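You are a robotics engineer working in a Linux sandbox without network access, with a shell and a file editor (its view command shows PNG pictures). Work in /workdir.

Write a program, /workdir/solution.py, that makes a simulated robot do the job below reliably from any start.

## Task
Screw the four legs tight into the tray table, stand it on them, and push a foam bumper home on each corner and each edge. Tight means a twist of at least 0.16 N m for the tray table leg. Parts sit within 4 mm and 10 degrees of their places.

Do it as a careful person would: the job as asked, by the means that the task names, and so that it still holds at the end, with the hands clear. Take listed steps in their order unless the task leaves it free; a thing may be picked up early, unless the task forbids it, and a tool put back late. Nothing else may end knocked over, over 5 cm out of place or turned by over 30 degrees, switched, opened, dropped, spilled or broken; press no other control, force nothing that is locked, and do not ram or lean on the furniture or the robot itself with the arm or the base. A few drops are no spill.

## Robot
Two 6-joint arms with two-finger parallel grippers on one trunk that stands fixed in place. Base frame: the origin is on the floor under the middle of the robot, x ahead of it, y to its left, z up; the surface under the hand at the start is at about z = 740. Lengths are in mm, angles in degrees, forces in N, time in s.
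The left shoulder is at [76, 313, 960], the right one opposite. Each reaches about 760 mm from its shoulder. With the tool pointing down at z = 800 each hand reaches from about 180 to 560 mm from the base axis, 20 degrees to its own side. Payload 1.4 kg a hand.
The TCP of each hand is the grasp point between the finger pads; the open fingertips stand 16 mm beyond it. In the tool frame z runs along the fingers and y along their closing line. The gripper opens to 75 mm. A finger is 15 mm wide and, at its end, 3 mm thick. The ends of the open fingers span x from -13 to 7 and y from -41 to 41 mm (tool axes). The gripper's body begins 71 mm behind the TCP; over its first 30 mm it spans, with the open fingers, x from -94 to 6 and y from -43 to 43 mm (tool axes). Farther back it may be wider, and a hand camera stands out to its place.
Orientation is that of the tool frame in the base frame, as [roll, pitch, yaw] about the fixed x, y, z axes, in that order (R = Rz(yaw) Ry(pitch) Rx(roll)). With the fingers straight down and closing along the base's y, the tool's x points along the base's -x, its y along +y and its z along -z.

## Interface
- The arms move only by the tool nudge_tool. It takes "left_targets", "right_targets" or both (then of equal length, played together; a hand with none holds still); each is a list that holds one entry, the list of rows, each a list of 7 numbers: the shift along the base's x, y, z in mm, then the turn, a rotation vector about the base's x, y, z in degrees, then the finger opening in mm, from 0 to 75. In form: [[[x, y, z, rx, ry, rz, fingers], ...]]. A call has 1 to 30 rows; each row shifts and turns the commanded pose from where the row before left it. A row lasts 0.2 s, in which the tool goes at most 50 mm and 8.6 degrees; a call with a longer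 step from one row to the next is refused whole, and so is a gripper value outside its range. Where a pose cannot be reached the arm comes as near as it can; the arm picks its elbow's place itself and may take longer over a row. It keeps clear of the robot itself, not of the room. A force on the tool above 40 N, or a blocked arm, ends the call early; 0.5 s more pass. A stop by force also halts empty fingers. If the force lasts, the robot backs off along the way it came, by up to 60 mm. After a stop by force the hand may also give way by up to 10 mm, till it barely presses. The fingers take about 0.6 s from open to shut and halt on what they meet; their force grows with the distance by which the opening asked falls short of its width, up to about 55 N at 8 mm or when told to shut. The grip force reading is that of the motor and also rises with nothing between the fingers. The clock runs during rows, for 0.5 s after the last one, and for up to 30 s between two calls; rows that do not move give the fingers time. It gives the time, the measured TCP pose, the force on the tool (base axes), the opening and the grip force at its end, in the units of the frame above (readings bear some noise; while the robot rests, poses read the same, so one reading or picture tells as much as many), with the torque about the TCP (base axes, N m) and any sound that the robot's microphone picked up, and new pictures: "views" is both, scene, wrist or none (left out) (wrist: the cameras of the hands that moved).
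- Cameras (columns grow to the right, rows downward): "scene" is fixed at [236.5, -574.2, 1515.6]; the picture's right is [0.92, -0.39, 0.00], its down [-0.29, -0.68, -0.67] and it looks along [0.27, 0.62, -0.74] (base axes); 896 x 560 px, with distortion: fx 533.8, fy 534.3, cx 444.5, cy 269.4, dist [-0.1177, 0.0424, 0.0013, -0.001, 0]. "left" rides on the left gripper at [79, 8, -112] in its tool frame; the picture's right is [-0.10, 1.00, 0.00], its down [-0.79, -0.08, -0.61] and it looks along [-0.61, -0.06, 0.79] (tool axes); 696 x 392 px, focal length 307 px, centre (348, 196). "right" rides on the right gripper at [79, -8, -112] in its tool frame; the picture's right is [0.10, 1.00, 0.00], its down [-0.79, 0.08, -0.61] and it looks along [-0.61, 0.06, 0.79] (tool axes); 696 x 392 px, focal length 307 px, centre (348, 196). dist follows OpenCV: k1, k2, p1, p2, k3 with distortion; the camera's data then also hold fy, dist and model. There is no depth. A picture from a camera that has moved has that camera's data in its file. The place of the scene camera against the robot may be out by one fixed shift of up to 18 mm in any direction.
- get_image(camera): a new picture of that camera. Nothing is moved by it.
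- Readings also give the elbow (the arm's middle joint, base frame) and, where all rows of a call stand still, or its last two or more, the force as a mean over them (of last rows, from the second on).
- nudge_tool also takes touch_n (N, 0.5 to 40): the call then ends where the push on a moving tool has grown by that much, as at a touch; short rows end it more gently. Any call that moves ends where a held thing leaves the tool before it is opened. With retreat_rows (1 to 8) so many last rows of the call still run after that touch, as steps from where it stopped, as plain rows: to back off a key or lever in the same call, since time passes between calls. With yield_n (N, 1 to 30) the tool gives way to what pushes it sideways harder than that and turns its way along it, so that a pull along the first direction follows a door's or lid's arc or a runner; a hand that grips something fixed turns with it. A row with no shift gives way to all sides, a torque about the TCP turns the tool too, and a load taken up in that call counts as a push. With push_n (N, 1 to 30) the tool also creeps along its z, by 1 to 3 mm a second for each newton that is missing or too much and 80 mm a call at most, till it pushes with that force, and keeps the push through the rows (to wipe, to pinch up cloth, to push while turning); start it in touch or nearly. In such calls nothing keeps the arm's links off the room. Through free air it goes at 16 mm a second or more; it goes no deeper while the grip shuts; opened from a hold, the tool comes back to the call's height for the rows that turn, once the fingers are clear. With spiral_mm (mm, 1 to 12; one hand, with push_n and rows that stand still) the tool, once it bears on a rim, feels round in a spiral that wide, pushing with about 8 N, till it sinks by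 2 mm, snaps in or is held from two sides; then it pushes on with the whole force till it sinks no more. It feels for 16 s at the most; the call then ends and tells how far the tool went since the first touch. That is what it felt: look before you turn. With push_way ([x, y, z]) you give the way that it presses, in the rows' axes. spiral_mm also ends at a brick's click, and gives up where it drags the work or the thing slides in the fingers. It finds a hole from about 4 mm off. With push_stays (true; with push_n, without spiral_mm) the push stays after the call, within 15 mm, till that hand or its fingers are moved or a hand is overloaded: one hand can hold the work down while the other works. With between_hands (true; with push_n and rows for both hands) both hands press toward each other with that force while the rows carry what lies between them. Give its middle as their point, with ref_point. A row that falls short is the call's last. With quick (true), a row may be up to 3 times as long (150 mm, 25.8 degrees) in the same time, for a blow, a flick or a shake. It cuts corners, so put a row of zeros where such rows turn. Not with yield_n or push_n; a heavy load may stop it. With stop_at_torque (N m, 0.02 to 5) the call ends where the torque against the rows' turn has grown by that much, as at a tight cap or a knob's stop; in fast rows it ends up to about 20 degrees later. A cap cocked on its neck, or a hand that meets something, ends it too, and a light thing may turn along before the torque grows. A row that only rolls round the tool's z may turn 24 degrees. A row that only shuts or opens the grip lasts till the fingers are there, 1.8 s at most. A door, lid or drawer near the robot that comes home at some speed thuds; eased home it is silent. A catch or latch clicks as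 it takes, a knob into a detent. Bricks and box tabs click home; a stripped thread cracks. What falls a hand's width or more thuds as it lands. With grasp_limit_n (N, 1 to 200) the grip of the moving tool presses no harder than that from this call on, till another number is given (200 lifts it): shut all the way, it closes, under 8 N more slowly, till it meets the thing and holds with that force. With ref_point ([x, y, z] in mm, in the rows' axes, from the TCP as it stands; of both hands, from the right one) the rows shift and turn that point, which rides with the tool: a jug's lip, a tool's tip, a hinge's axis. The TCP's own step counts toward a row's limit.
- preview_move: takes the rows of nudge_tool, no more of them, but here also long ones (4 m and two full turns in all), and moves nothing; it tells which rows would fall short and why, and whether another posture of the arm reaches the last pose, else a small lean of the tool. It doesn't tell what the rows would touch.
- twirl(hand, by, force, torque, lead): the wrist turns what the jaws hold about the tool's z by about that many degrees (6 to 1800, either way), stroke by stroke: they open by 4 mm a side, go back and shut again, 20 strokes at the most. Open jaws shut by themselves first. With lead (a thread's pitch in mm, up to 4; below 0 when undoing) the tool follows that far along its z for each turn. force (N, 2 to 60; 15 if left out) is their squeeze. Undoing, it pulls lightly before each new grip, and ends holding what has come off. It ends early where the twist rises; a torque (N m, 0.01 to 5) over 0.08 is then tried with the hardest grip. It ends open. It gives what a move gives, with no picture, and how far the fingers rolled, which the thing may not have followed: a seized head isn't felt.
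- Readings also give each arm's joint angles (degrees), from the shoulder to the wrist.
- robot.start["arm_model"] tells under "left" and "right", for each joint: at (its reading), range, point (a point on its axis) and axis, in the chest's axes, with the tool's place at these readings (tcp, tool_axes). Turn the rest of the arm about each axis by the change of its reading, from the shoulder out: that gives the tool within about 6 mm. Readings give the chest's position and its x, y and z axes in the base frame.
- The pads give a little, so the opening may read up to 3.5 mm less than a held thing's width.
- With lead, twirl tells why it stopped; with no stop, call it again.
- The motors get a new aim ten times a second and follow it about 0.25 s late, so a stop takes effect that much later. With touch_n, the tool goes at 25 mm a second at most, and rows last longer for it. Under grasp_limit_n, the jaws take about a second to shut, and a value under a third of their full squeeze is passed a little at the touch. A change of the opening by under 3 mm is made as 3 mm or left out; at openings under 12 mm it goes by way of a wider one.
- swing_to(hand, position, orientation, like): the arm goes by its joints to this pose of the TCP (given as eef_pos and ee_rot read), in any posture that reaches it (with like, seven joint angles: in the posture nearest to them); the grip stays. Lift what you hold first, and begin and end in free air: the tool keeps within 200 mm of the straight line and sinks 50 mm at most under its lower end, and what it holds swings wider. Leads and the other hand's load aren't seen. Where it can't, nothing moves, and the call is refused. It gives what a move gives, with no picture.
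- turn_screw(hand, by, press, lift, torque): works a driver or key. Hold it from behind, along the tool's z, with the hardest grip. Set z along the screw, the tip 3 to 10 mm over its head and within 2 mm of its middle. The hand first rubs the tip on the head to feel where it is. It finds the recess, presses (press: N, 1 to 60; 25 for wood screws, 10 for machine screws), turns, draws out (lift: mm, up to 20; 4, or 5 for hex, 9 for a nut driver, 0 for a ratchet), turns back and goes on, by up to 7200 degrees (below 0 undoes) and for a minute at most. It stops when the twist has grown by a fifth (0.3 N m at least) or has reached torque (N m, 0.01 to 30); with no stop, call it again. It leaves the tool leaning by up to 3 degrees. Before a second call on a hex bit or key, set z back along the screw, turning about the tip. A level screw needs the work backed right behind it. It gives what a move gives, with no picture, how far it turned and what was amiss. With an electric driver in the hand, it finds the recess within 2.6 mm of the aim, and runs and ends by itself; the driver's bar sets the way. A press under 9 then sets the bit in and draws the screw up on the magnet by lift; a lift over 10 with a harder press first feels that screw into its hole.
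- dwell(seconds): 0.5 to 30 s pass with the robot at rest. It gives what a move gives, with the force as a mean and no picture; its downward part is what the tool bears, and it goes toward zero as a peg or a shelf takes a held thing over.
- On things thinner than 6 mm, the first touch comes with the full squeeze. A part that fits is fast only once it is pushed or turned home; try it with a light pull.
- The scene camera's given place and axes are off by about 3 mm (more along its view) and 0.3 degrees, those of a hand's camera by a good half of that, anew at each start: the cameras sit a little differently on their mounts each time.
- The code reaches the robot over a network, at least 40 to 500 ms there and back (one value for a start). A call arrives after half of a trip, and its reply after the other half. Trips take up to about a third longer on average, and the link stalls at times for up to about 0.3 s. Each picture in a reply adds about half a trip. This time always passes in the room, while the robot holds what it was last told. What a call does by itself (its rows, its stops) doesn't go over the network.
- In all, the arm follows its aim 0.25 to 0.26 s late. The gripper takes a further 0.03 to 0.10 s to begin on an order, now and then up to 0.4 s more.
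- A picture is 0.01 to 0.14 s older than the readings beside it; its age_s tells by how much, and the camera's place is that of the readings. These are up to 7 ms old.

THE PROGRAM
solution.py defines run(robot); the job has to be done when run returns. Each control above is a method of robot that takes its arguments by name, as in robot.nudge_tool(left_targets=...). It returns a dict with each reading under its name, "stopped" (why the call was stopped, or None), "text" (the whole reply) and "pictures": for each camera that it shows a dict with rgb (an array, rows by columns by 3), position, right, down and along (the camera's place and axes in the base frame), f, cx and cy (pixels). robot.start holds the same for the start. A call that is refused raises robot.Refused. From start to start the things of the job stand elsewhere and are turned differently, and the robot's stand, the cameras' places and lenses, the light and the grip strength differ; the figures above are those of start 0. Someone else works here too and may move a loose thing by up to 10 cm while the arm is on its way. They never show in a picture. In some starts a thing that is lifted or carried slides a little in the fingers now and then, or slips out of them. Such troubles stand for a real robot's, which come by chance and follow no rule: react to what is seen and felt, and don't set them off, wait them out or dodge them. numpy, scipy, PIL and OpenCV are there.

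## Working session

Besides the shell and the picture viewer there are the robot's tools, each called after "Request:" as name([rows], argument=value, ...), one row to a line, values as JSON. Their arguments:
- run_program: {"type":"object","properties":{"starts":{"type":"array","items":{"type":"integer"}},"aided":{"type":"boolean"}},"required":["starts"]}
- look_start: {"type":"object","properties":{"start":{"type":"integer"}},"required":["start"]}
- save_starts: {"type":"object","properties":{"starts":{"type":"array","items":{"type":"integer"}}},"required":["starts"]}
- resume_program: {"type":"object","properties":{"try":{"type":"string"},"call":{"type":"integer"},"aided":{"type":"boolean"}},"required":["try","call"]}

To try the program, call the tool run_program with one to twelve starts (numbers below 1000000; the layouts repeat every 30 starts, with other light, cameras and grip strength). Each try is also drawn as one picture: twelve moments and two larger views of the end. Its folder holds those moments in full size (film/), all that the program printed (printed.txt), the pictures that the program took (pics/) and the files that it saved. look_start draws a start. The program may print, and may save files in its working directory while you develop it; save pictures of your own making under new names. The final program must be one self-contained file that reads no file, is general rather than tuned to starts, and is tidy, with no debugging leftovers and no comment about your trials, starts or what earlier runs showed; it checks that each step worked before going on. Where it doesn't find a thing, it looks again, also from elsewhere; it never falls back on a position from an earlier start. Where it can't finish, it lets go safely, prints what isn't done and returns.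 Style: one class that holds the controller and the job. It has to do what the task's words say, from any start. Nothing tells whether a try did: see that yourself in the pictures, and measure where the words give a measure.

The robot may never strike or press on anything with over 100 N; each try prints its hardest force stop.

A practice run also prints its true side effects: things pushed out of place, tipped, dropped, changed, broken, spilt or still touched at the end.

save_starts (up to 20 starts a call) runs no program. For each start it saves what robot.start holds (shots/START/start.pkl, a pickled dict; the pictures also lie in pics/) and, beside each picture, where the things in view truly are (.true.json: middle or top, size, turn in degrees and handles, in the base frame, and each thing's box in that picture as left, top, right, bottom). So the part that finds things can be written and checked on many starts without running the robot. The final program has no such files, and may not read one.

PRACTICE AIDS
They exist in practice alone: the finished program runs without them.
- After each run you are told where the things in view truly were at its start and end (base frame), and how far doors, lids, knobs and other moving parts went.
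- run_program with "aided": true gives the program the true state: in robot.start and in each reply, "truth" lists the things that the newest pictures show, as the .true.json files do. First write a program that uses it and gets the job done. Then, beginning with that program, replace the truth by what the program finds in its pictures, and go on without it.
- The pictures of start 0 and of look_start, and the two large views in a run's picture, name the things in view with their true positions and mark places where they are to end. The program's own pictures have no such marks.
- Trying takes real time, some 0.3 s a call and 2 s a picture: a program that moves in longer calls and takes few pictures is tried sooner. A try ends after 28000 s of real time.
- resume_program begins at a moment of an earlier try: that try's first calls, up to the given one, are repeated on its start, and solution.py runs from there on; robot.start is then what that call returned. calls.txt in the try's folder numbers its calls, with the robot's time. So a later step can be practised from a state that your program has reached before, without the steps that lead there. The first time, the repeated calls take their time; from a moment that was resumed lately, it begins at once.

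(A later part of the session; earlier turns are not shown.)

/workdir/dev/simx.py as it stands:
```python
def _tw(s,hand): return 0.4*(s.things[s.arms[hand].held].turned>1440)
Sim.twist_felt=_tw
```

```bash
cd /workdir; cat src/b_pictures.py; cat dev/lib.py dev/ov.py dev/inh.py; cat dev/m_b1.py dev/m_legs.py dev/m_t1.py dev/m_t2.py
```

```text
# ------------------------------------------------------------------------------------- pictures

# What the right camera sees of its own gripper, shut and open; the left one sees the mirror image.
GRIPPER_OUTLINES = (
    ([[347, 154], [352, 154], [352, 180], [350, 300], [472, 305], [480, 320], [492, 348],
      [480, 392], [275, 392], [258, 320], [272, 266], [334, 187]],
     [[263, 147], [270, 149], [270, 176], [252, 293], [335, 299], [341, 310], [340, 338],
      [330, 392], [160, 388], [102, 310], [143, 251], [237, 179]]),
    ([[347, 154], [348, 180], [348, 340], [400, 381], [435, 298], [427, 273], [365, 189], [352, 154]],
     [[427, 161], [422, 180], [423, 340], [496, 383], [566, 305], [548, 280], [458, 198], [432, 161]]),
    ([[182, 329], [484, 344], [499, 392], [165, 392], [167, 367]],) * 2)


# For the colour that is expected (rows) and the colour that is seen (columns): whether an outline
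# can be told between them, and how much it speaks for a thing being there.
BORDERS = np.array([[0, 0, 0, 0, 0, 0, 0],
                    [1, 0, 0, 0, 0, 0, 0],
                    [1, 1, 0, 1, 1, 1, 0],
                    [1, 1, 1, 0, 1, 1, 0],
                    [1, 1, 1, 1, 0, 1, 0],
                    [1, 1, 1, 1, 1, 0, 0]], bool)
WORTH = np.array([[0, 0, 0, 0, 0, 0, 0],
                  [-1.5, 1, 0.3, 0.3, 0.3, 0, 0],
                  [-1.5, -1.5, 1, -1.5, -0.3, -0.3, 0],
                  [-1.5, -1.5, 0, 1, 0.3, 0, 0],
                  [-1.5, -1.5, -0.3, -0.6, 1, -0.2, 0],
                  [-1.5, -1.5, -0.3, -1.5, -0.2, 1, 0]])


def chroma(rgb):
    """The logarithms of red and of blue over green, and the brightness."""
    smooth = cv2.GaussianBlur(rgb.astype(np.float32), (0, 0), 1.0) + 4
    return np.log(smooth[..., ::2] / smooth[..., 1:2]), smooth[..., 1]


def board_colour(rgb):
    """The chroma and brightness of the work board: the bluest of the large areas in view."""
    tint, green = chroma(rgb)
    counts = np.histogram2d(*tint[green > 30].T, bins=120, range=((-0.6, 0.6),) * 2)[0]
    counts = ndimage.gaussian_filter(counts, 1.2)
    tops = (counts == ndimage.maximum_filter(counts, 5)) & (counts > 0.05 * counts.max())
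    peaks = np.argwhere(tops) * 0.01 - 0.595
    peak = peaks[np.argmax(2 * peaks[:, 1] - peaks[:, 0])]
    return peak, np.median(green[length(tint - peak) < 0.04])


def classify(rgb, reference):
    tint, green = chroma(rgb)
    red, blue = np.moveaxis(tint - reference[0], -1, 0)
    colours = np.full(red.shape, PLAIN, np.uint8)
    colours[(green < 0.9 * reference[1]) & (blue > -0.2)] = DARK
    colours[(blue - red > -0.1) & (red < 0.05) & (red > -0.12)] = BLUE
    colours[(red < -0.15) & (blue < -0.08)] = FOAM
    wooden = (red - blue > 0.62) & (red > 0.18)
    colours[wooden] = WOOD
    colours[wooden & (red > 0.357) & (red > 0.15 - 0.33 * blue)] = LEG_WOOD
    return colours


def gripper_mask(hand, width, size):
    mask = np.zeros(size, np.uint8)
    for shut, wide in GRIPPER_OUTLINES:
        outline = np.array(shut) + np.subtract(wide, shut) * width / 75
        if hand == "left":
            outline[:, 0] = size[1] - 1 - outline[:, 0]
        cv2.fillPoly(mask, [outline.round().astype(np.int32)], 1)
    return cv2.dilate(mask, np.ones((13, 13), np.uint8)) > 0


def project(view, camera, points):
    local = carry(inverse(camera), points)
    return view.focal * local[..., :2] / np.maximum(local[..., 2:], 1) + view.centre


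def rays(view, camera, pixels):
    return np.c_[(pixels - view.centre) / view.focal, np.ones(len(pixels))] @ camera[:3, :3].T


def sample(image, pixels, smooth=True, border=0):
    """The image's values at any array of pixel positions."""
    flat = np.clip(pixels, -9, 9999).reshape(-1, 2).astype(np.float32)
    padded = np.concatenate([flat, np.zeros((-len(flat) % 1024 + 1024, 2), np.float32)])
    values = cv2.remap(image, padded.reshape(-1, 1024, 2), None,
                       cv2.INTER_LINEAR if smooth else cv2.INTER_NEAREST, borderValue=border)
    return values.reshape(len(padded), -1)[:len(flat)].reshape(pixels.shape[:-1] + image.shape[2:])


def colours_at(view, pixels):
    return sample(view.colours, pixels, smooth=False, border=HIDDEN)


def find_edges(view, pixels, normals, colours, beyond, reach):
    """How far along each normal its colour really ends, and whether such an end was found."""
    span = int(reach.max()) + 4
    steps = np.arange(-span, span + 1.0)
    seen = colours_at(view, pixels[:, None] + normals[:, None] * steps[:, None])
    any_wood = np.isin(colours, (WOOD, LEG_WOOD)) & ~np.isin(beyond, (WOOD, LEG_WOOD))
    seen = np.where(any_wood[:, None] & np.isin(seen, (WOOD, LEG_WOOD)), colours[:, None], seen)
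    inside = (seen == colours[:, None]).astype(float)
    outside = BORDERS[colours[:, None], seen]
    end = len(steps) - 4
    score = sum(inside[:, 4 - k:end - k] + outside[:, 4 + k:end + k] for k in (1, 2, 3)) / 6
    away = np.abs(steps[4:-4]) / reach[:, None]
    score[away > 1] = 0
    best = np.argmax(score - 0.15 * away, 1)
    found = score[np.arange(len(best)), best] > 0.8
    distance = steps[4:-4][best]
    for _ in range(2):
        across = distance[:, None] + np.arange(-3, 3.1, 0.5)
        shades = sample(view.shades, pixels[:, None] + normals[:, None] * across[..., None])
        beyond = shades[:, -2:].mean(1, keepdims=True)
        contrast = shades[:, :2].mean(1, keepdims=True) - beyond
        share = ((shades - beyond) * contrast).sum(2) / ((contrast ** 2).sum(2) + 1e-6)
        distance = distance + np.clip(share, 0, 1)[:, 2:-2].sum(1) / 2 - 2.25
    return distance + EDGE_BIAS[colours], found


def entry_depth(piece, origin, directions):
    """How far along each ray it enters a convex piece; infinite where it misses."""
    depth = np.full(len(directions), np.inf)
    near = length(np.cross(unit(directions), piece.middle - origin)) < piece.radius
    if near.any():
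        slope = directions[near] @ piece.planes[:, :3].T + 1e-12
        meets = -(piece.planes[:, :3] @ origin + piece.planes[:, 3]) / slope
        enter = np.where(slope < 0, meets, 0).max(1)
        depth[near] = np.where(enter < np.where(slope > 0, meets, np.inf).min(1), enter, np.inf)
    return depth


def silhouette(view, camera, shape, pose):
    """The points of a thing's outline: local place, image normal, colour, length in pixels."""
    samples, eye = shape.samples, inverse(pose) @ camera
    sight = eye[:3, 3] - samples[:, 0]
    facing = np.einsum("nkj,nj->nk", samples[:, 2:4], sight) > 0
    keep = (facing[:, 0] != facing[:, 1]) & (sight @ eye[:3, 2] < -25)
    points, along, outward = samples[keep, 0], samples[keep, 1], samples[keep, 4]
    colours = shape.colours[keep]
    pixels = project(view, eye, points)
    tangent = (project(view, eye, points + 0.01 * along) - pixels) * 100
    normals = unit(tangent[:, ::-1] * [1, -1])
    normals *= np.sign(((project(view, eye, points + 0.01 * outward) - pixels) * normals).sum(1))[:, None]
    keep = ((colours_at(view, pixels + 3 * normals) != HIDDEN)
            & (colours_at(view, pixels - 3 * normals) != HIDDEN))
    return points[keep], normals[keep], colours[keep], np.minimum(length(tangent[keep]), 8)


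def agreement(normals, spans, matched):
    """An outline's length in pixels, its matched share, and that share in the worst direction."""
    angle = np.arange(8) * np.pi / 8
    weights = spans[:, None] * (normals @ [np.cos(angle), np.sin(angle)]) ** 2
    return SimpleNamespace(pixels=spans.sum(), share=spans @ matched / spans.sum(),
                           worst=((matched @ weights + 6) / (weights.sum(0) + 6)).min())


def seeds(views, kind, height):
    """Spots over the desk where the views show a kind's main colour."""
    if kind.spacing > 24:
        spots = np.stack(grid(np.arange(280, 1000, 20), np.arange(-300, 400, 20)), -1)
        return np.c_[spots, np.full(len(spots), height)]
    cells = [np.zeros((0, 2))]
    for view in views:
        solid_colour = ndimage.binary_erosion(view.colours == kind.colours[0], iterations=2)
        pixels = np.argwhere(solid_colour[::3, ::3])[:, ::-1] * 3.0
        directions, origin = rays(view, view.camera, pixels), view.camera[:3, 3]
        directions = directions[directions[:, 2] < -0.1]
        spots = (origin + directions * (height - origin[2]) / directions[:, 2:])[:, :2]
        cells.append(np.round(spots[(np.abs(spots - [560, 50]) < [440, 720]).all(1)] / kind.spacing))
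    spots = np.unique(np.concatenate(cells), axis=0) * kind.spacing
    return np.c_[spots, np.full(len(spots), height)]


def match(views, kind, poses, strictness=1.0, every=1):
    """For each pose, how much the views speak for a thing of this kind there, and how much shows."""
    points, expected = carry(poses, kind.probes[:len(kind.probes) // every]), kind.probe_colours
    table = np.where(WORTH < 0, WORTH * strictness, WORTH).astype(np.float32)
    worth = count = 0
    for view in views:
        local = carry(inverse(view.camera), points.reshape(-1, 3)).reshape(points.shape).astype(np.float32)
        pixels = view.focal * local[..., :2] / np.maximum(local[..., 2:], 1) + view.centre.astype(np.float32)
        seen = colours_at(view, pixels)
        seen[(sample(view.depths, pixels / 4 - 0.375, smooth=False) < local[..., 2] - 8)
             | (local[..., 2] < 20)] = HIDDEN
        worth = worth + table[expected[:seen.shape[-1]], seen].mean(-1)
        count = count + (seen != HIDDEN).mean(-1)
    return worth, count


def distinct(poses, scores, count, apart, is_round):
    """The indices of the best poses, with those left out that lie near a better one."""
    marks = np.concatenate([poses[:, :3, 3], 40 * poses[:, :3, 2 if is_round else 1]], -1)
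    chosen, scores = [], scores.copy()
    while len(chosen) < count and np.isfinite(scores.max()):
        chosen.append(np.argmax(scores))
        scores[np.abs(marks - marks[chosen[-1]]).max(1) < apart] = -np.inf
    return chosen


def best_matches(views, kind, starts, spread, random):
    """Refines the most promising of the starting poses; gives a few of them with their scores."""
    def merit(poses, strictness, every=1):
        worth, shown = match(views, kind, poses, strictness, every)
        return worth / (shown + (1.5 if kind.spacing < 20 else 20))

    poses, is_round = starts, kind is SHAPES["leg"]
    scores = np.concatenate([merit(part, 0.4, 2) for part in np.array_split(starts, len(starts) // 3000 + 1)])
    for share, keep, count, strictness in ((1, 60, 30, 0.5), (1, 30, 50, 0.8), (0.7, 16, 70, 1),
                                           (0.5, 8, 90, 1), (0.3, 6, 90, 1), (0.15, 4, 90, 1)):
        tries = np.repeat(poses[distinct(poses, scores, keep, 1.5 * kind.spacing, is_round), None], count, 1)
        steps = random.normal(size=tries.shape[:2] + (6,)) * spread * share
        steps[:, 0] = 0
        turns = Rotation.from_rotvec(steps[..., 3:].reshape(-1, 3), degrees=True).as_matrix()
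        tries[..., :3, :3] = turns.reshape(-1, count, 3, 3) @ tries[..., :3, :3]
        tries[..., :3, 3] += steps[..., :3]
        scores = merit(tries, strictness)
        poses, scores = tries[np.arange(len(tries)), scores.argmax(1)], scores.max(1)
    chosen = distinct(poses, scores, 3, kind.spacing, is_round)
    poses = poses[[i for i in chosen if scores[i] > 0.7 * scores.max()]]
    worth, shown = match(views, kind, poses)
    return poses, worth / (shown + 0.4)


def slot_contrast(views, pose, half):
    """How much darker the middle of an edge bumper's slot side is than its lips."""
    contrasts = []
    for view in views:
        x = np.linspace(-0.85, 0.85, 15) * half
        points = carry(pose, block(x, [FOAM_LIP - 2], (-11, 0, 11))).reshape(-1, 3, 3)
        pixels, sight = project(view, view.camera, points), view.camera[:3, 3] - points[:, 1]
        hidden = sample(view.depths, (pixels - 1.5) / 4, smooth=False) < (
            (points - view.camera[:3, 3]) @ view.camera[:3, 2] - 12)
        seen = ((unit(sight) @ pose[:3, 1] > 0.45) & ~hidden[:, 1]
                & (colours_at(view, pixels) == FOAM)[:, 1:].any(1) & (colours_at(view, pixels) != HIDDEN).all(1))
        light = np.log(sample(view.light, pixels[seen]) + 4)
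        contrasts += list(light[:, ::2].mean(1) - light[:, 1])
    return np.median(contrasts) if len(contrasts) > 5 else 0.25


def slot_turned_right(views, pose, half):
    """An edge bumper's outline hardly tells where its slot is, but the shadow in the slot does."""
    middle = shift(0, (FOAM_LIP - FOAM_BACK) / 2, 0)
    poses = pose @ middle @ spin(0, [0, 180, 90, 270]) @ inverse(middle)
    return max(poses, key=lambda turned: slot_contrast(views, turned, half) - 0.1 * abs(turned[2, 1]))


import sys,pickle,json,time,glob,os
os.chdir('/tmp')
src=''.join(open(f).read() for f in sorted(glob.glob('/workdir/src/[a-y]_*.py')))+open('/workdir/dev/harness.py').read()
exec(src)
os.chdir('/workdir')
def L(*a): 
    if VERB: print(*a)
VERB=False
def run_of(r): return pickle.load(open(f'/workdir/runs/{r}/trace.pkl','rb'))
def with_pics(r,d):
    files=sorted(glob.glob(f'/workdir/runs/{r}/pics/*_*.png'))
    byhand={h:[f for f in files if f.endswith(h+'.png') and not os.path.basename(f).startswith('000')] for h in HANDS+('scene',)}
    for c in d['calls']:
        for h,p in c['pictures'].items():
            if byhand[h]: p['file']=byhand[h].pop(0)
    return d
def rgb_of(p): return cv2.imread(p['file'])[...,::-1].copy()
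class Replay:
    class Refused(Exception): pass
    def __init__(s,r):
        s.d=with_pics(r,run_of(r));s.start=s.d['start'];s.i=0
    def __getattr__(s,name):
        def call(**k):
            c=dict(s.d['calls'][s.i]);s.i+=1
            assert c['call'][0]==name
            c['pictures']={h:dict(p,rgb=rgb_of(p)) for h,p in c['pictures'].items()}
            return c
        return call
def state_at(d,n,pick=None):
    a=Dev.__new__(Dev);a.views=[];a.trace=[];a.marks={};_load(a,pickle.loads(d['marks'][n]));return a
def all_truth(d,upto=10**9):
    T={}
    for c in [d['start']]+[c for c in d['calls'] if c['n']<=upto]:
        for t in c.get('truth') or []: T[t['name'],tuple(np.round(np.array(t['centre'])/8))]=t
    return list(T.values())
def compare(a,T):
    B=[t for t in T if 'board' in t['name']][0];b=a.place('board');Bt=shift(*B['centre'][:2],746)@spin(2,wrapped(B['yaw']+90,180));out=[]
    for n in PARTS+['leaflet']:
        if n not in a.things or a.things[n].lost: out.append(f'{_short(n)}:MISSING');continue
        k=a.things[n].kind;M=Bt@inverse(b)@a.place(n);c=_centre(k,M)
        if k=='leaflet': c=M[:3,3]+[0,0,133]
        TT=[t for t in T if t['name']==_NAMES.get(k,'tray table leaflet')]
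        if not TT: continue
        t=min(TT,key=lambda t:length(c-t['centre']));e=c-t['centre']
        if k=='leg':
            tilt=np.degrees(np.arccos(M[2,2]));ang=wrapped(heading(M[:3,2])-t['yaw']+90) if 10<t['tilt']<170 else 0
            out.append(f"{_short(n)}:{e[0]:.0f},{e[1]:.0f},{e[2]:.0f}/{tilt-t['tilt']:.0f}")
        elif k in('long bumper','short bumper'):
            if length(e)>2.5 or M[1,1]<.99: out.append(f"{_short(n)}:{e.round(0)} slot {M[:3,1].round(1)}")
        elif length(e)>(2.5 if k!='leaflet' else 12): out.append(f"{_short(n)}:{e.round(0)}")
    return ' '.join(out)+f" board {(b[:2,3]-Bt[:2,3]).round(0)}"
def overlay(a,view,rgb,sc=2):
    im=cv2.resize(np.clip(rgb[...,::-1]*1.2,0,255).astype(np.uint8),None,fx=sc,fy=sc,interpolation=cv2.INTER_CUBIC)
    cam=a.camera(view.hand)
    for name,(P,n,col,sp,by) in a.outlines(view,[k for k,t in a.things.items() if not t.lost]).items():
        px=project(view,cam,carry(a.place(name),P));d,f=find_edges(view,px,n,col,by,np.full(len(P),2.6))
        for u,ok in zip(px,f&(np.abs(d)<1.6)): cv2.circle(im,(int((u[0]+.5)*sc),int((u[1]+.5)*sc)),1,(0,255,0) if ok else (0,0,255),-1)
    return im
"""ov.py RUN n1 n2 ... [s=scale] [c=x0,y0,x1,y1] [k=columns]"""
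exec(open('/workdir/dev/lib.py').read())
r=sys.argv[1];d=with_pics(r,run_of(r));opt=dict(x.split('=') for x in sys.argv[2:] if '=' in x);ims=[];sc=int(opt.get('s',1))
for n in [int(x) for x in sys.argv[2:] if '=' not in x]:
    for m,h,st in d['trace']:
        if m!=n: continue
        st=pickle.loads(st);st['cov']=None;a=Dev.__new__(Dev);_load(a,st);p=[c for c in d['calls'] if c['n']==n][0]['pictures'][h];p['rgb']=rgb_of(p)
        im=overlay(a,a.view_of(h,p),p['rgb'],sc) if 'raw' not in opt else cv2.resize(p['rgb'][...,::-1],None,fx=sc,fy=sc,interpolation=cv2.INTER_CUBIC)
        if 'c' in opt: x0,y0,x1,y1=[int(v)*sc for v in opt['c'].split(',')];im=im[y0:y1,x0:x1].copy()
        cv2.putText(im,f'{n}{h[0]}',(5,20),0,.7,(255,255,255),2);ims.append(im)
k=int(opt.get('k',2));ims+=[0*ims[0]]*(-len(ims)%k)
cv2.imwrite('pics/o.png',np.vstack([np.hstack(ims[i:i+k]) for i in range(0,len(ims),k)]))
"""inh.py RUN hand first last : true bumper pose in the (estimated) tool frame"""
exec(open('/workdir/dev/lib.py').read())
r,h,n0,n1=sys.argv[1],sys.argv[2],int(sys.argv[3]),int(sys.argv[4]);d=run_of(r);a=state_at(d,min(m for m in d['marks'] if m>=n1))
B=[t for c in d['calls'] for t in c.get('truth') or [] if 'board' in t['name']][0];off=a.place('board')[:3,3]-[*B['centre'][:2],746]
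for c in d['calls']:
    if n0<=c['n']<=n1:
        P=a.frames(h,solve(h,read_pose(c,h)))[6];T=[t for t in c.get('truth') or [] if 'bumper' in t['name']]
        t=min(T,key=lambda t:length(P[:3,3]-t['centre'])) if T else None
        rows=c['call'][1].get(h+'_targets',[[]])[0]
        print(c['n'],len(rows),{k:v for k,v in c['call'][1].items() if 'targets' not in k},P[:3,3],c[h+'_grip_width'],c[h+'_finger_force'],t and (carry(inverse(P),np.array([t['centre']])+off)[0],t['centre'],t['size'],t['yaw'],t['tilt'],t['foot_top_z']))
def tr(a,p):
    return a.truth_near(p,'bumper'),a.truth_near(p,'top')
def main(a):
    name='corner bumper 1'
    name=min(CORNERS,key=lambda n:length(a.place(n)[:2,3]-[330,240]))
    idx=int(np.argmin([length(a.seat_pose(name,i)[:2,3]-[270,160]) for i in range(4)]))
    a.inspect('tray');a.inspect('tray',unlike=a.camera(a.views[-1].hand)[:3,3] if a.views else None)
    L(a.errs(['tray']))
    G,C=a.bumper_grasps(name);L(len(G))
    p=a.plan_move(name,['left'],G,C,48,a.seat_pose(name,idx)[None],np.zeros(1))
    L(p.grasp)
    a.pick_up('left',name,shift(0,0,-14)@p.grasp,48,30,10)
    T=shift(0,0,22.5)@a.seat_pose(name,idx,-30)
    a.travel('left',a.joints_for('left',a.holding('left',shift(0,0,60)@T)),hold=2);a.show('above','left')
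    for h in (40,25,12): a.glide('left',a.holding('left',shift(0,0,h)@T),.5);a.show(f'above {h}','left')
    a.check_hold('left')
    a.glide('left',a.holding('left',shift(0,0,-1.5)@T),.3);a.show('down','left')
    a.attach(name,None);a.loosen(name,(1,1,2,2,2,1));a.stands_upright(name)
    a.arms['left'].held=None
    a.glide('left',a.place(name)@p.grasp,.3,fingers=(38,None));L(a.settle('left',a.place(name)@p.grasp,(3,3,1,3,3,3)))
    a.clasp('left',name,30,20);a.attach(name,'left');a.loosen(name,(.7,2,.7,2,1,2),a.place('left'))
    a.glide('left',shift(0,0,8)@a.place('left'),.3)
    a.show('picked','left');a.check_hold('left');L(a.errs([name]))
    G0=inverse(a.upright(name))@inverse(a.things[name].pose);sw=abs(G0[0,1])>.7
    ARM=FLIPPED['corner bumper']@spin(1,180) if sw else np.eye(4)
    def way(along,out,up,tilt):
        seat=a.place('tray')@SEATS['corner bumper'][idx]
        sgn=-1 if sw else 1
        M=shift(sgn*along,-out,up)@shift(0,19,6)@spin(0,-np.asarray(tilt,float))@shift(0,-19,-6)
        return a.holding('left',seat@ARM@M@inverse(ARM)@a.upright(name))
    inw=(a.place('tray')@SEATS['corner bumper'][idx]@ARM)[:3,1];alo=(a.place('tray')@SEATS['corner bumper'][idx]@ARM)[:3,0]*(-1 if sw else 1)
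    L('sw',sw,inw,alo)
    a.glide('left',np.concatenate([straight(a.place('left'),way(-24,26,24,9),4),way(-24,26,np.array([14,4]),9)]),.4)
    a.check_hold('left');L(a.off_seat(name,idx),tr(a,a.place(name)[:3,3]))
    a.show('popped','left');pass
    # holder
    top=a.place('tray')[:3,3]+6*Z
    yaw,lean,roll=grid(np.arange(0,91,15),np.arange(0,41,10),np.arange(-90,91,30))
    P=shift(*top+[0,-30,0])@pointing_down(yaw,lean)@spin(2,roll)@shift(0,0,-16)
    a.arms['right'].opening=0
    c=a.feasible('right',P[:,None]@WITHDRAWING,lean/20,0,['tray'])
    c+=200/np.clip(between(a.spheres_at('right',a.joints_for('right',P),0),a.spheres_now('left')),1,100)
    Ph=P[np.argmin(c)];L('holder',c.min(),a.joints_for('right',Ph))
    a.travel('right',a.joints_for('right',shift(0,0,25)@Ph),hold=2);a.glide('right',Ph,.3)
    a.exert({'right':(Ph[None],-20*Z)},.6,2);a.show('hold','right')
    a.mark('held')
    a.check_hold('left');L(a.off_seat(name,idx),tr(a,a.place(name)[:3,3]))
    a.mark('before');L('in hand',(inverse(a.things[name].pose))[:3,3])
    for (al,out,up,tilt),(fa,fi,fz) in (((-24,17,4,9),(0,2,0)),((-24,17,0,9),(0,2,-4)),((-24,13,0,5),(0,3,-2)),((-24,6,0,0),(0,3,0)),((-24,0,0,0),(0,3,0)),((-12,0,0,0),(3,1,0)),((0,0,0,0),(4,2,0)),((0,0,0,0),(6,6,0)),((0,0,0,0),(8,8,0))):
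        a.exert({'left':(way(al,out,up,tilt)[None],fa*alo+fi*inw+fz*Z)},.25,2)
        a.show(f'{al} {out} {up} {tilt} {fa} {fi} {fz}','left');L('   ',a.off_seat(name,idx),tr(a,a.place(name)[:3,3]));a.mark('step')
    a.relax('left')
    a.check_hold('left');L(a.off_seat(name,idx),tr(a,a.place(name)[:3,3]))
def main(a):
    if not a.things: a.survey(); a.mark('surveyed')
    for i in range(22):
        if a.done>=set(LEGS): break
        a.next_leg_step()
    L('tray',a.place('tray')[:3,3],heading(a.place('tray')[:3,0]),a.done)
def main(a):
    p=a.plan_tipping()
    if p is None: raise SystemExit('no plan')
    L('plan',p.cost,[(np.arcsin(p.ways[h][[1,6,-1],0,2])/RAD).round() for h in HANDS],(p.motions[-1]@a.place('tray'))[:3,3])
    a.tip_onto_edge(p)
def main(a):
    p=a.plan_standing()
    if p is None: raise SystemExit('no plan')
    L('plan',p.hand,p.cost,(inverse(a.place('tray'))@p.way[1])[:3,2:].T,p.poses[-1][:3,3],heading(p.poses[-1][:3,0]))
    L(a.joints_for(p.hand,p.way))
    a.tip_onto_feet(p)
```

```bash
cd /workdir; ls runs | tail -40; ls shots | head -40; ls dev/sv; cat runs/033*/log.txt | tail -40
```

```text
006_start16
006_start22
007_start0
007_start1
007_start12
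007_start14
007_start16
007_start17
007_start19
007_start22
007_start25
007_start5
007_start8
007_start9
008_start22
009_start22
010_start22
011_start22
012_start22
013_start22
014_start22
015_start22
016_start22
017_start22
018_start22
019_start22
020_start22
021_start22
022_start22
023_start22
024_start22
025_start22
026_start22
027_start22
028_start22
029_start22
030_start22
031_start22
032_start22
033_start22
0
1
10
11
12
13
14
15
16
17
18
19
2
20
21
22
23
24
25
26
27
28
29
3
4
5
6
7
8
9
sv0.pkl
sv1.pkl
sv12.pkl
sv14.pkl
sv16.pkl
sv17.pkl
sv19.pkl
sv22.pkl
sv25.pkl
sv5.pkl
sv8.pkl
sv9.pkl
[280 890] -16 16 0 3 3 -3 left p [264.4 135.6 909.2] q [-52.3  16.4 104.4  65.7  -3.6  38.9] lag [-0.5  1.7 -2.8 -8.3  0.2  0.5] F [-4.2, 6.2, 1.7] [0.11, 0.04, 0.04] w 27.7
[280 890]     [-19.  -14.6  -0.7  -0.4   0.3  -0.2] ([[271.0, 154.0, 884.0], -135.0, 92, [865.0, 902.0]], ([391.0, -14.0, 876.0], -90.0, 180))
[280 890] MARK step
[281 891]   look left innov 1.9 0.7 co1:680/1.00/1.00 co1(array([ 0.7,  1.7, -0.2]), -135.0, 92)
[281 891]     [-17.7 -16.4  -0.7  -0.9   0.   -0.5]
[282 894] -14 14 0 5 5 -3 left p [263.5 135.3 909.6] q [-52.   16.9 103.8  66.1  -4.   38.9] lag [  0.1   1.6  -3.6 -13.3  -1.6   1.3] F [-9.2, 8.1, 2.3] [0.16, 0.14, 0.01] w 27.7
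[282 894]     [-19.  -15.8   0.4  -1.1   0.8  -0.4] ([[271.0, 154.0, 884.0], -135.0, 91, [866.0, 902.0]], ([391.0, -14.0, 876.0], -90.0, 180))
[282 894] MARK step
[283 897] STOPPED stopped in row 8 (left hand): the arm was blocked (hand on something outside); the commanded pose is now the measured one
[284 898] a move was stopped: stopped in row 8 (left hand): the arm was blocked (hand on something outside); the commanded pose is now the measured one
[284 898] -14 14 0 7 7 -3 left p [261.6 132.6 909.3] q [-52.2  16.9 103.7  67.   -3.1  38.8] lag [ 0.1  0.  -0.  -0.2 -0.1  0.1] F [-1.5, -0.1, -1.9] [-0.01, 0.05, -0.01] w 27.7
[284 898]     [-16.1 -18.   -0.2  -1.6   0.3  -0.4] ([[272.0, 153.0, 884.0], -135.0, 91, [866.0, 902.0]], ([392.0, -14.0, 876.0], -90.0, 180))
[284 898] MARK step
[285 899]   look left innov 1.5 0.44 co1:680/1.00/1.00 co1(array([-0.5,  1.2,  0.3]), -135.0, 91)
[285 899]     [-16.2 -16.5  -0.   -1.1   0.5  -0.3]
[286 905] STOPPED stopped in row 19 (left hand): the arm was blocked; the commanded pose is now the measured one
[287 906] a move was stopped: stopped in row 19 (left hand): the arm was blocked; the commanded pose is now the measured one
[287 906] -14 14 0 9 9 -3 left p [294.3 106.4 911.6] q [-52.1  16.7 101.1  60.3  -5.6  40.1] lag [ 0.1 -0.  -0.1 -0.2 -0.   0.1] F [-0.5, -0.5, -2.1] [-0.04, 0.1, -0.01] w 26.6
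[287 906]     [13.  19.  -2.2  6.3 -5.3 -1.9] ([[305.0, 127.0, 884.0], -135.0, 90, [867.0, 901.0]], ([406.0, -29.0, 876.0], -93.0, 180))
[287 906] MARK step
[288 910] STOPPED stopped in row 17 (left hand): the held thing left the tool; the commanded pose is now the measured one
[289 911] a move was stopped: stopped in row 17 (left hand): the held thing left the tool; the commanded pose is now the measured one
[289 911] -14 14 0 11 11 -3 left p [346.4  44.4 920.3] q [-52.2  15.1 100.4  41.7  -6.1  42.8] lag [-0.1  0.   0.  -0.1  0.1  0.1] F [-1.1, 1.2, -0.4] [0.03, -0.01, 0.03] w 0.0
[289 911]     [ 85.   79.4  -2.3  19.1 -20.8  -4.5] ([[330.0, 113.0, 884.0], -138.0, 90, [868.0, 900.0]], ([420.0, -48.0, 876.0], -95.0, 180))
[289 911] MARK step
[291 914]   look left innov 0.5 0.13 try:540/0.06/0.03! co1:658/0.00/0.02 co1(array([ 36.4, -57.3,   7.3]), -138.0, 90)
[291 914] Traceback (most recent call last):
  File "solution.py", line 2140, in run
    try: main(a)
         ~~~~^^^
  File "solution.py", line 2161, in main
    a.check_hold('left');L(a.off_seat(name,idx),tr(a,a.place(name)[:3,3]))
    ~~~~~~~~~~~~^^^^^^^^
  File "solution.py", line 1567, in check_hold
    raise RuntimeError(f"the {name} slipped out of the fingers")
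RuntimeError: the corner bumper 1 slipped out of the fingers

[291 914] MARK end
```

```bash
cd /workdir; python3 - <<'E'
import json,glob
out=[]
for n in range(30):
    th=json.load(open(f'shots/{n}/pics/000_scene.true.json'))['things']
    b=[t for t in th if 'board' in t['name']][0]; t=[t for t in th if 'top' in t['name']][0]
    out.append((b['centre'][0],b['centre'][1],n,t['centre'][0],t['centre'][1],t['yaw']))
for o in sorted(out): print(o)
E
time TP="[(400,0,90),(420,0,90),(420,0,75),(420,0,60),(420,40,90),(420,40,105),(420,40,75),(370,0,90),(370,60,90),(370,100,90)]" timeout 550 python3 dev/sim.py m_b3 025_start22:247
```

```text
(360.0, -90.0, 16, 360.0, -90.0, -90.0)
(360.0, -40.0, 2, 360.0, -40.0, -90.0)
(360.0, -40.0, 21, 313.0, -53.0, 86.0)
(360.0, -40.0, 23, 380.0, -65.0, -178.0)
(360.0, 10.0, 22, 360.0, 10.0, -90.0)
(360.0, 60.0, 5, 360.0, 60.0, -90.0)
(360.0, 60.0, 8, 358.0, 12.0, 177.0)
(360.0, 60.0, 11, 330.0, 56.0, 88.0)
(360.0, 60.0, 20, 360.0, 60.0, -90.0)
(360.0, 60.0, 28, 360.0, 60.0, -90.0)
(360.0, 60.0, 29, 390.0, 58.0, -93.0)
(360.0, 110.0, 6, 360.0, 110.0, -90.0)
(360.0, 110.0, 10, 310.0, 109.0, -90.0)
(410.0, -40.0, 7, 346.0, -53.0, 93.0)
(410.0, -40.0, 13, 410.0, -40.0, -90.0)
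(410.0, 60.0, 18, 410.0, 60.0, -90.0)
(410.0, 110.0, 4, 410.0, 110.0, -90.0)
(410.0, 110.0, 14, 444.0, 110.0, 0.0)
(460.0, -90.0, 3, 460.0, -90.0, -90.0)
(460.0, -40.0, 9, 442.0, -51.0, 82.0)
(460.0, -40.0, 15, 460.0, -40.0, -90.0)
(460.0, 10.0, 1, 453.0, 21.0, 175.0)
(460.0, 10.0, 24, 460.0, 10.0, -90.0)
(460.0, 10.0, 26, 461.0, 20.0, -169.0)
(460.0, 60.0, 0, 460.0, 60.0, -90.0)
(460.0, 60.0, 17, 471.0, 25.0, 9.0)
(460.0, 60.0, 27, 460.0, 60.0, -90.0)
(460.0, 110.0, 12, 460.0, 110.0, -90.0)
(460.0, 160.0, 25, 460.0, 160.0, -90.0)
(510.0, -90.0, 19, 484.0, -111.0, 88.0)
400 0 90 ['r2.6+1.7', 'l2.2+1.2', 'l2.1+1.0', 'r2.1+1.2', 'l4.4+1.5', 'r2.6+4.3', 'l2.1+0.8', 'r2.1+0.9']
420 0 90 ['r2.7+1.5', 'l2.7+1.5', 'l2.1+1.0', 'r2.1+1.1', '-----', 'l2.6+4.9', 'l2.1+0.7', 'r2.1+0.9']
420 0 75 ['r2.5+1.3', 'l3.0+1.6', 'l1.8+1.1', 'r2.2+1.3', 'r3.7+1.9', 'r2.5+5.0', 'l1.9+0.9', 'r2.4+0.8']
420 0 60 ['r2.2+1.2', 'l3.2+1.7', 'l1.9+1.0', 'r1.8+1.6', 'r3.2+2.5', 'l3.0+5.2', 'l2.0+0.8', 'r2.8+0.9']
420 40 90 ['r2.7+1.5', 'l2.7+1.5', 'l2.0+1.3', 'r2.3+1.3', '-----', 'r2.7+5.7', 'l2.0+0.9', 'r2.1+0.9']
420 40 105 ['r2.9+1.7', 'l2.2+1.0', 'l2.2+1.2', 'r1.9+0.9', 'l3.8+2.3', 'r2.8+4.3', 'l2.3+0.9', 'r2.0+0.8']
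420 40 75 ['r2.4+1.3', 'l3.0+1.7', 'l1.7+1.2', 'r2.1+1.1', 'r3.6+1.8', 'l2.8+6.0', 'l1.9+0.8', 'r2.5+0.7']
370 0 90 ['r2.3+1.2', 'l2.2+1.2', 'l2.2+0.9', 'r2.1+1.0', 'l3.9+1.8', 'l2.6+6.8', 'l2.1+0.9', 'r2.1+0.8']
370 60 90 ['r2.3+1.3', 'l2.6+1.5', 'l1.9+1.2', 'r2.4+1.1', 'r4.1+1.6', 'r2.6+3.7', 'l2.0+0.8', 'r2.3+0.7']
370 100 90 ['r2.5+1.5', 'l2.6+1.4', 'l2.0+1.2', 'r2.3+1.1', 'l3.5+2.0', 'r2.6+3.8', 'l1.9+1.0', 'r2.3+0.7']
== 025_start22:247 calls 0 pics 0 t 0 cpu 29
real	0m30.047s
user	0m27.537s
sys	0m2.432s
```

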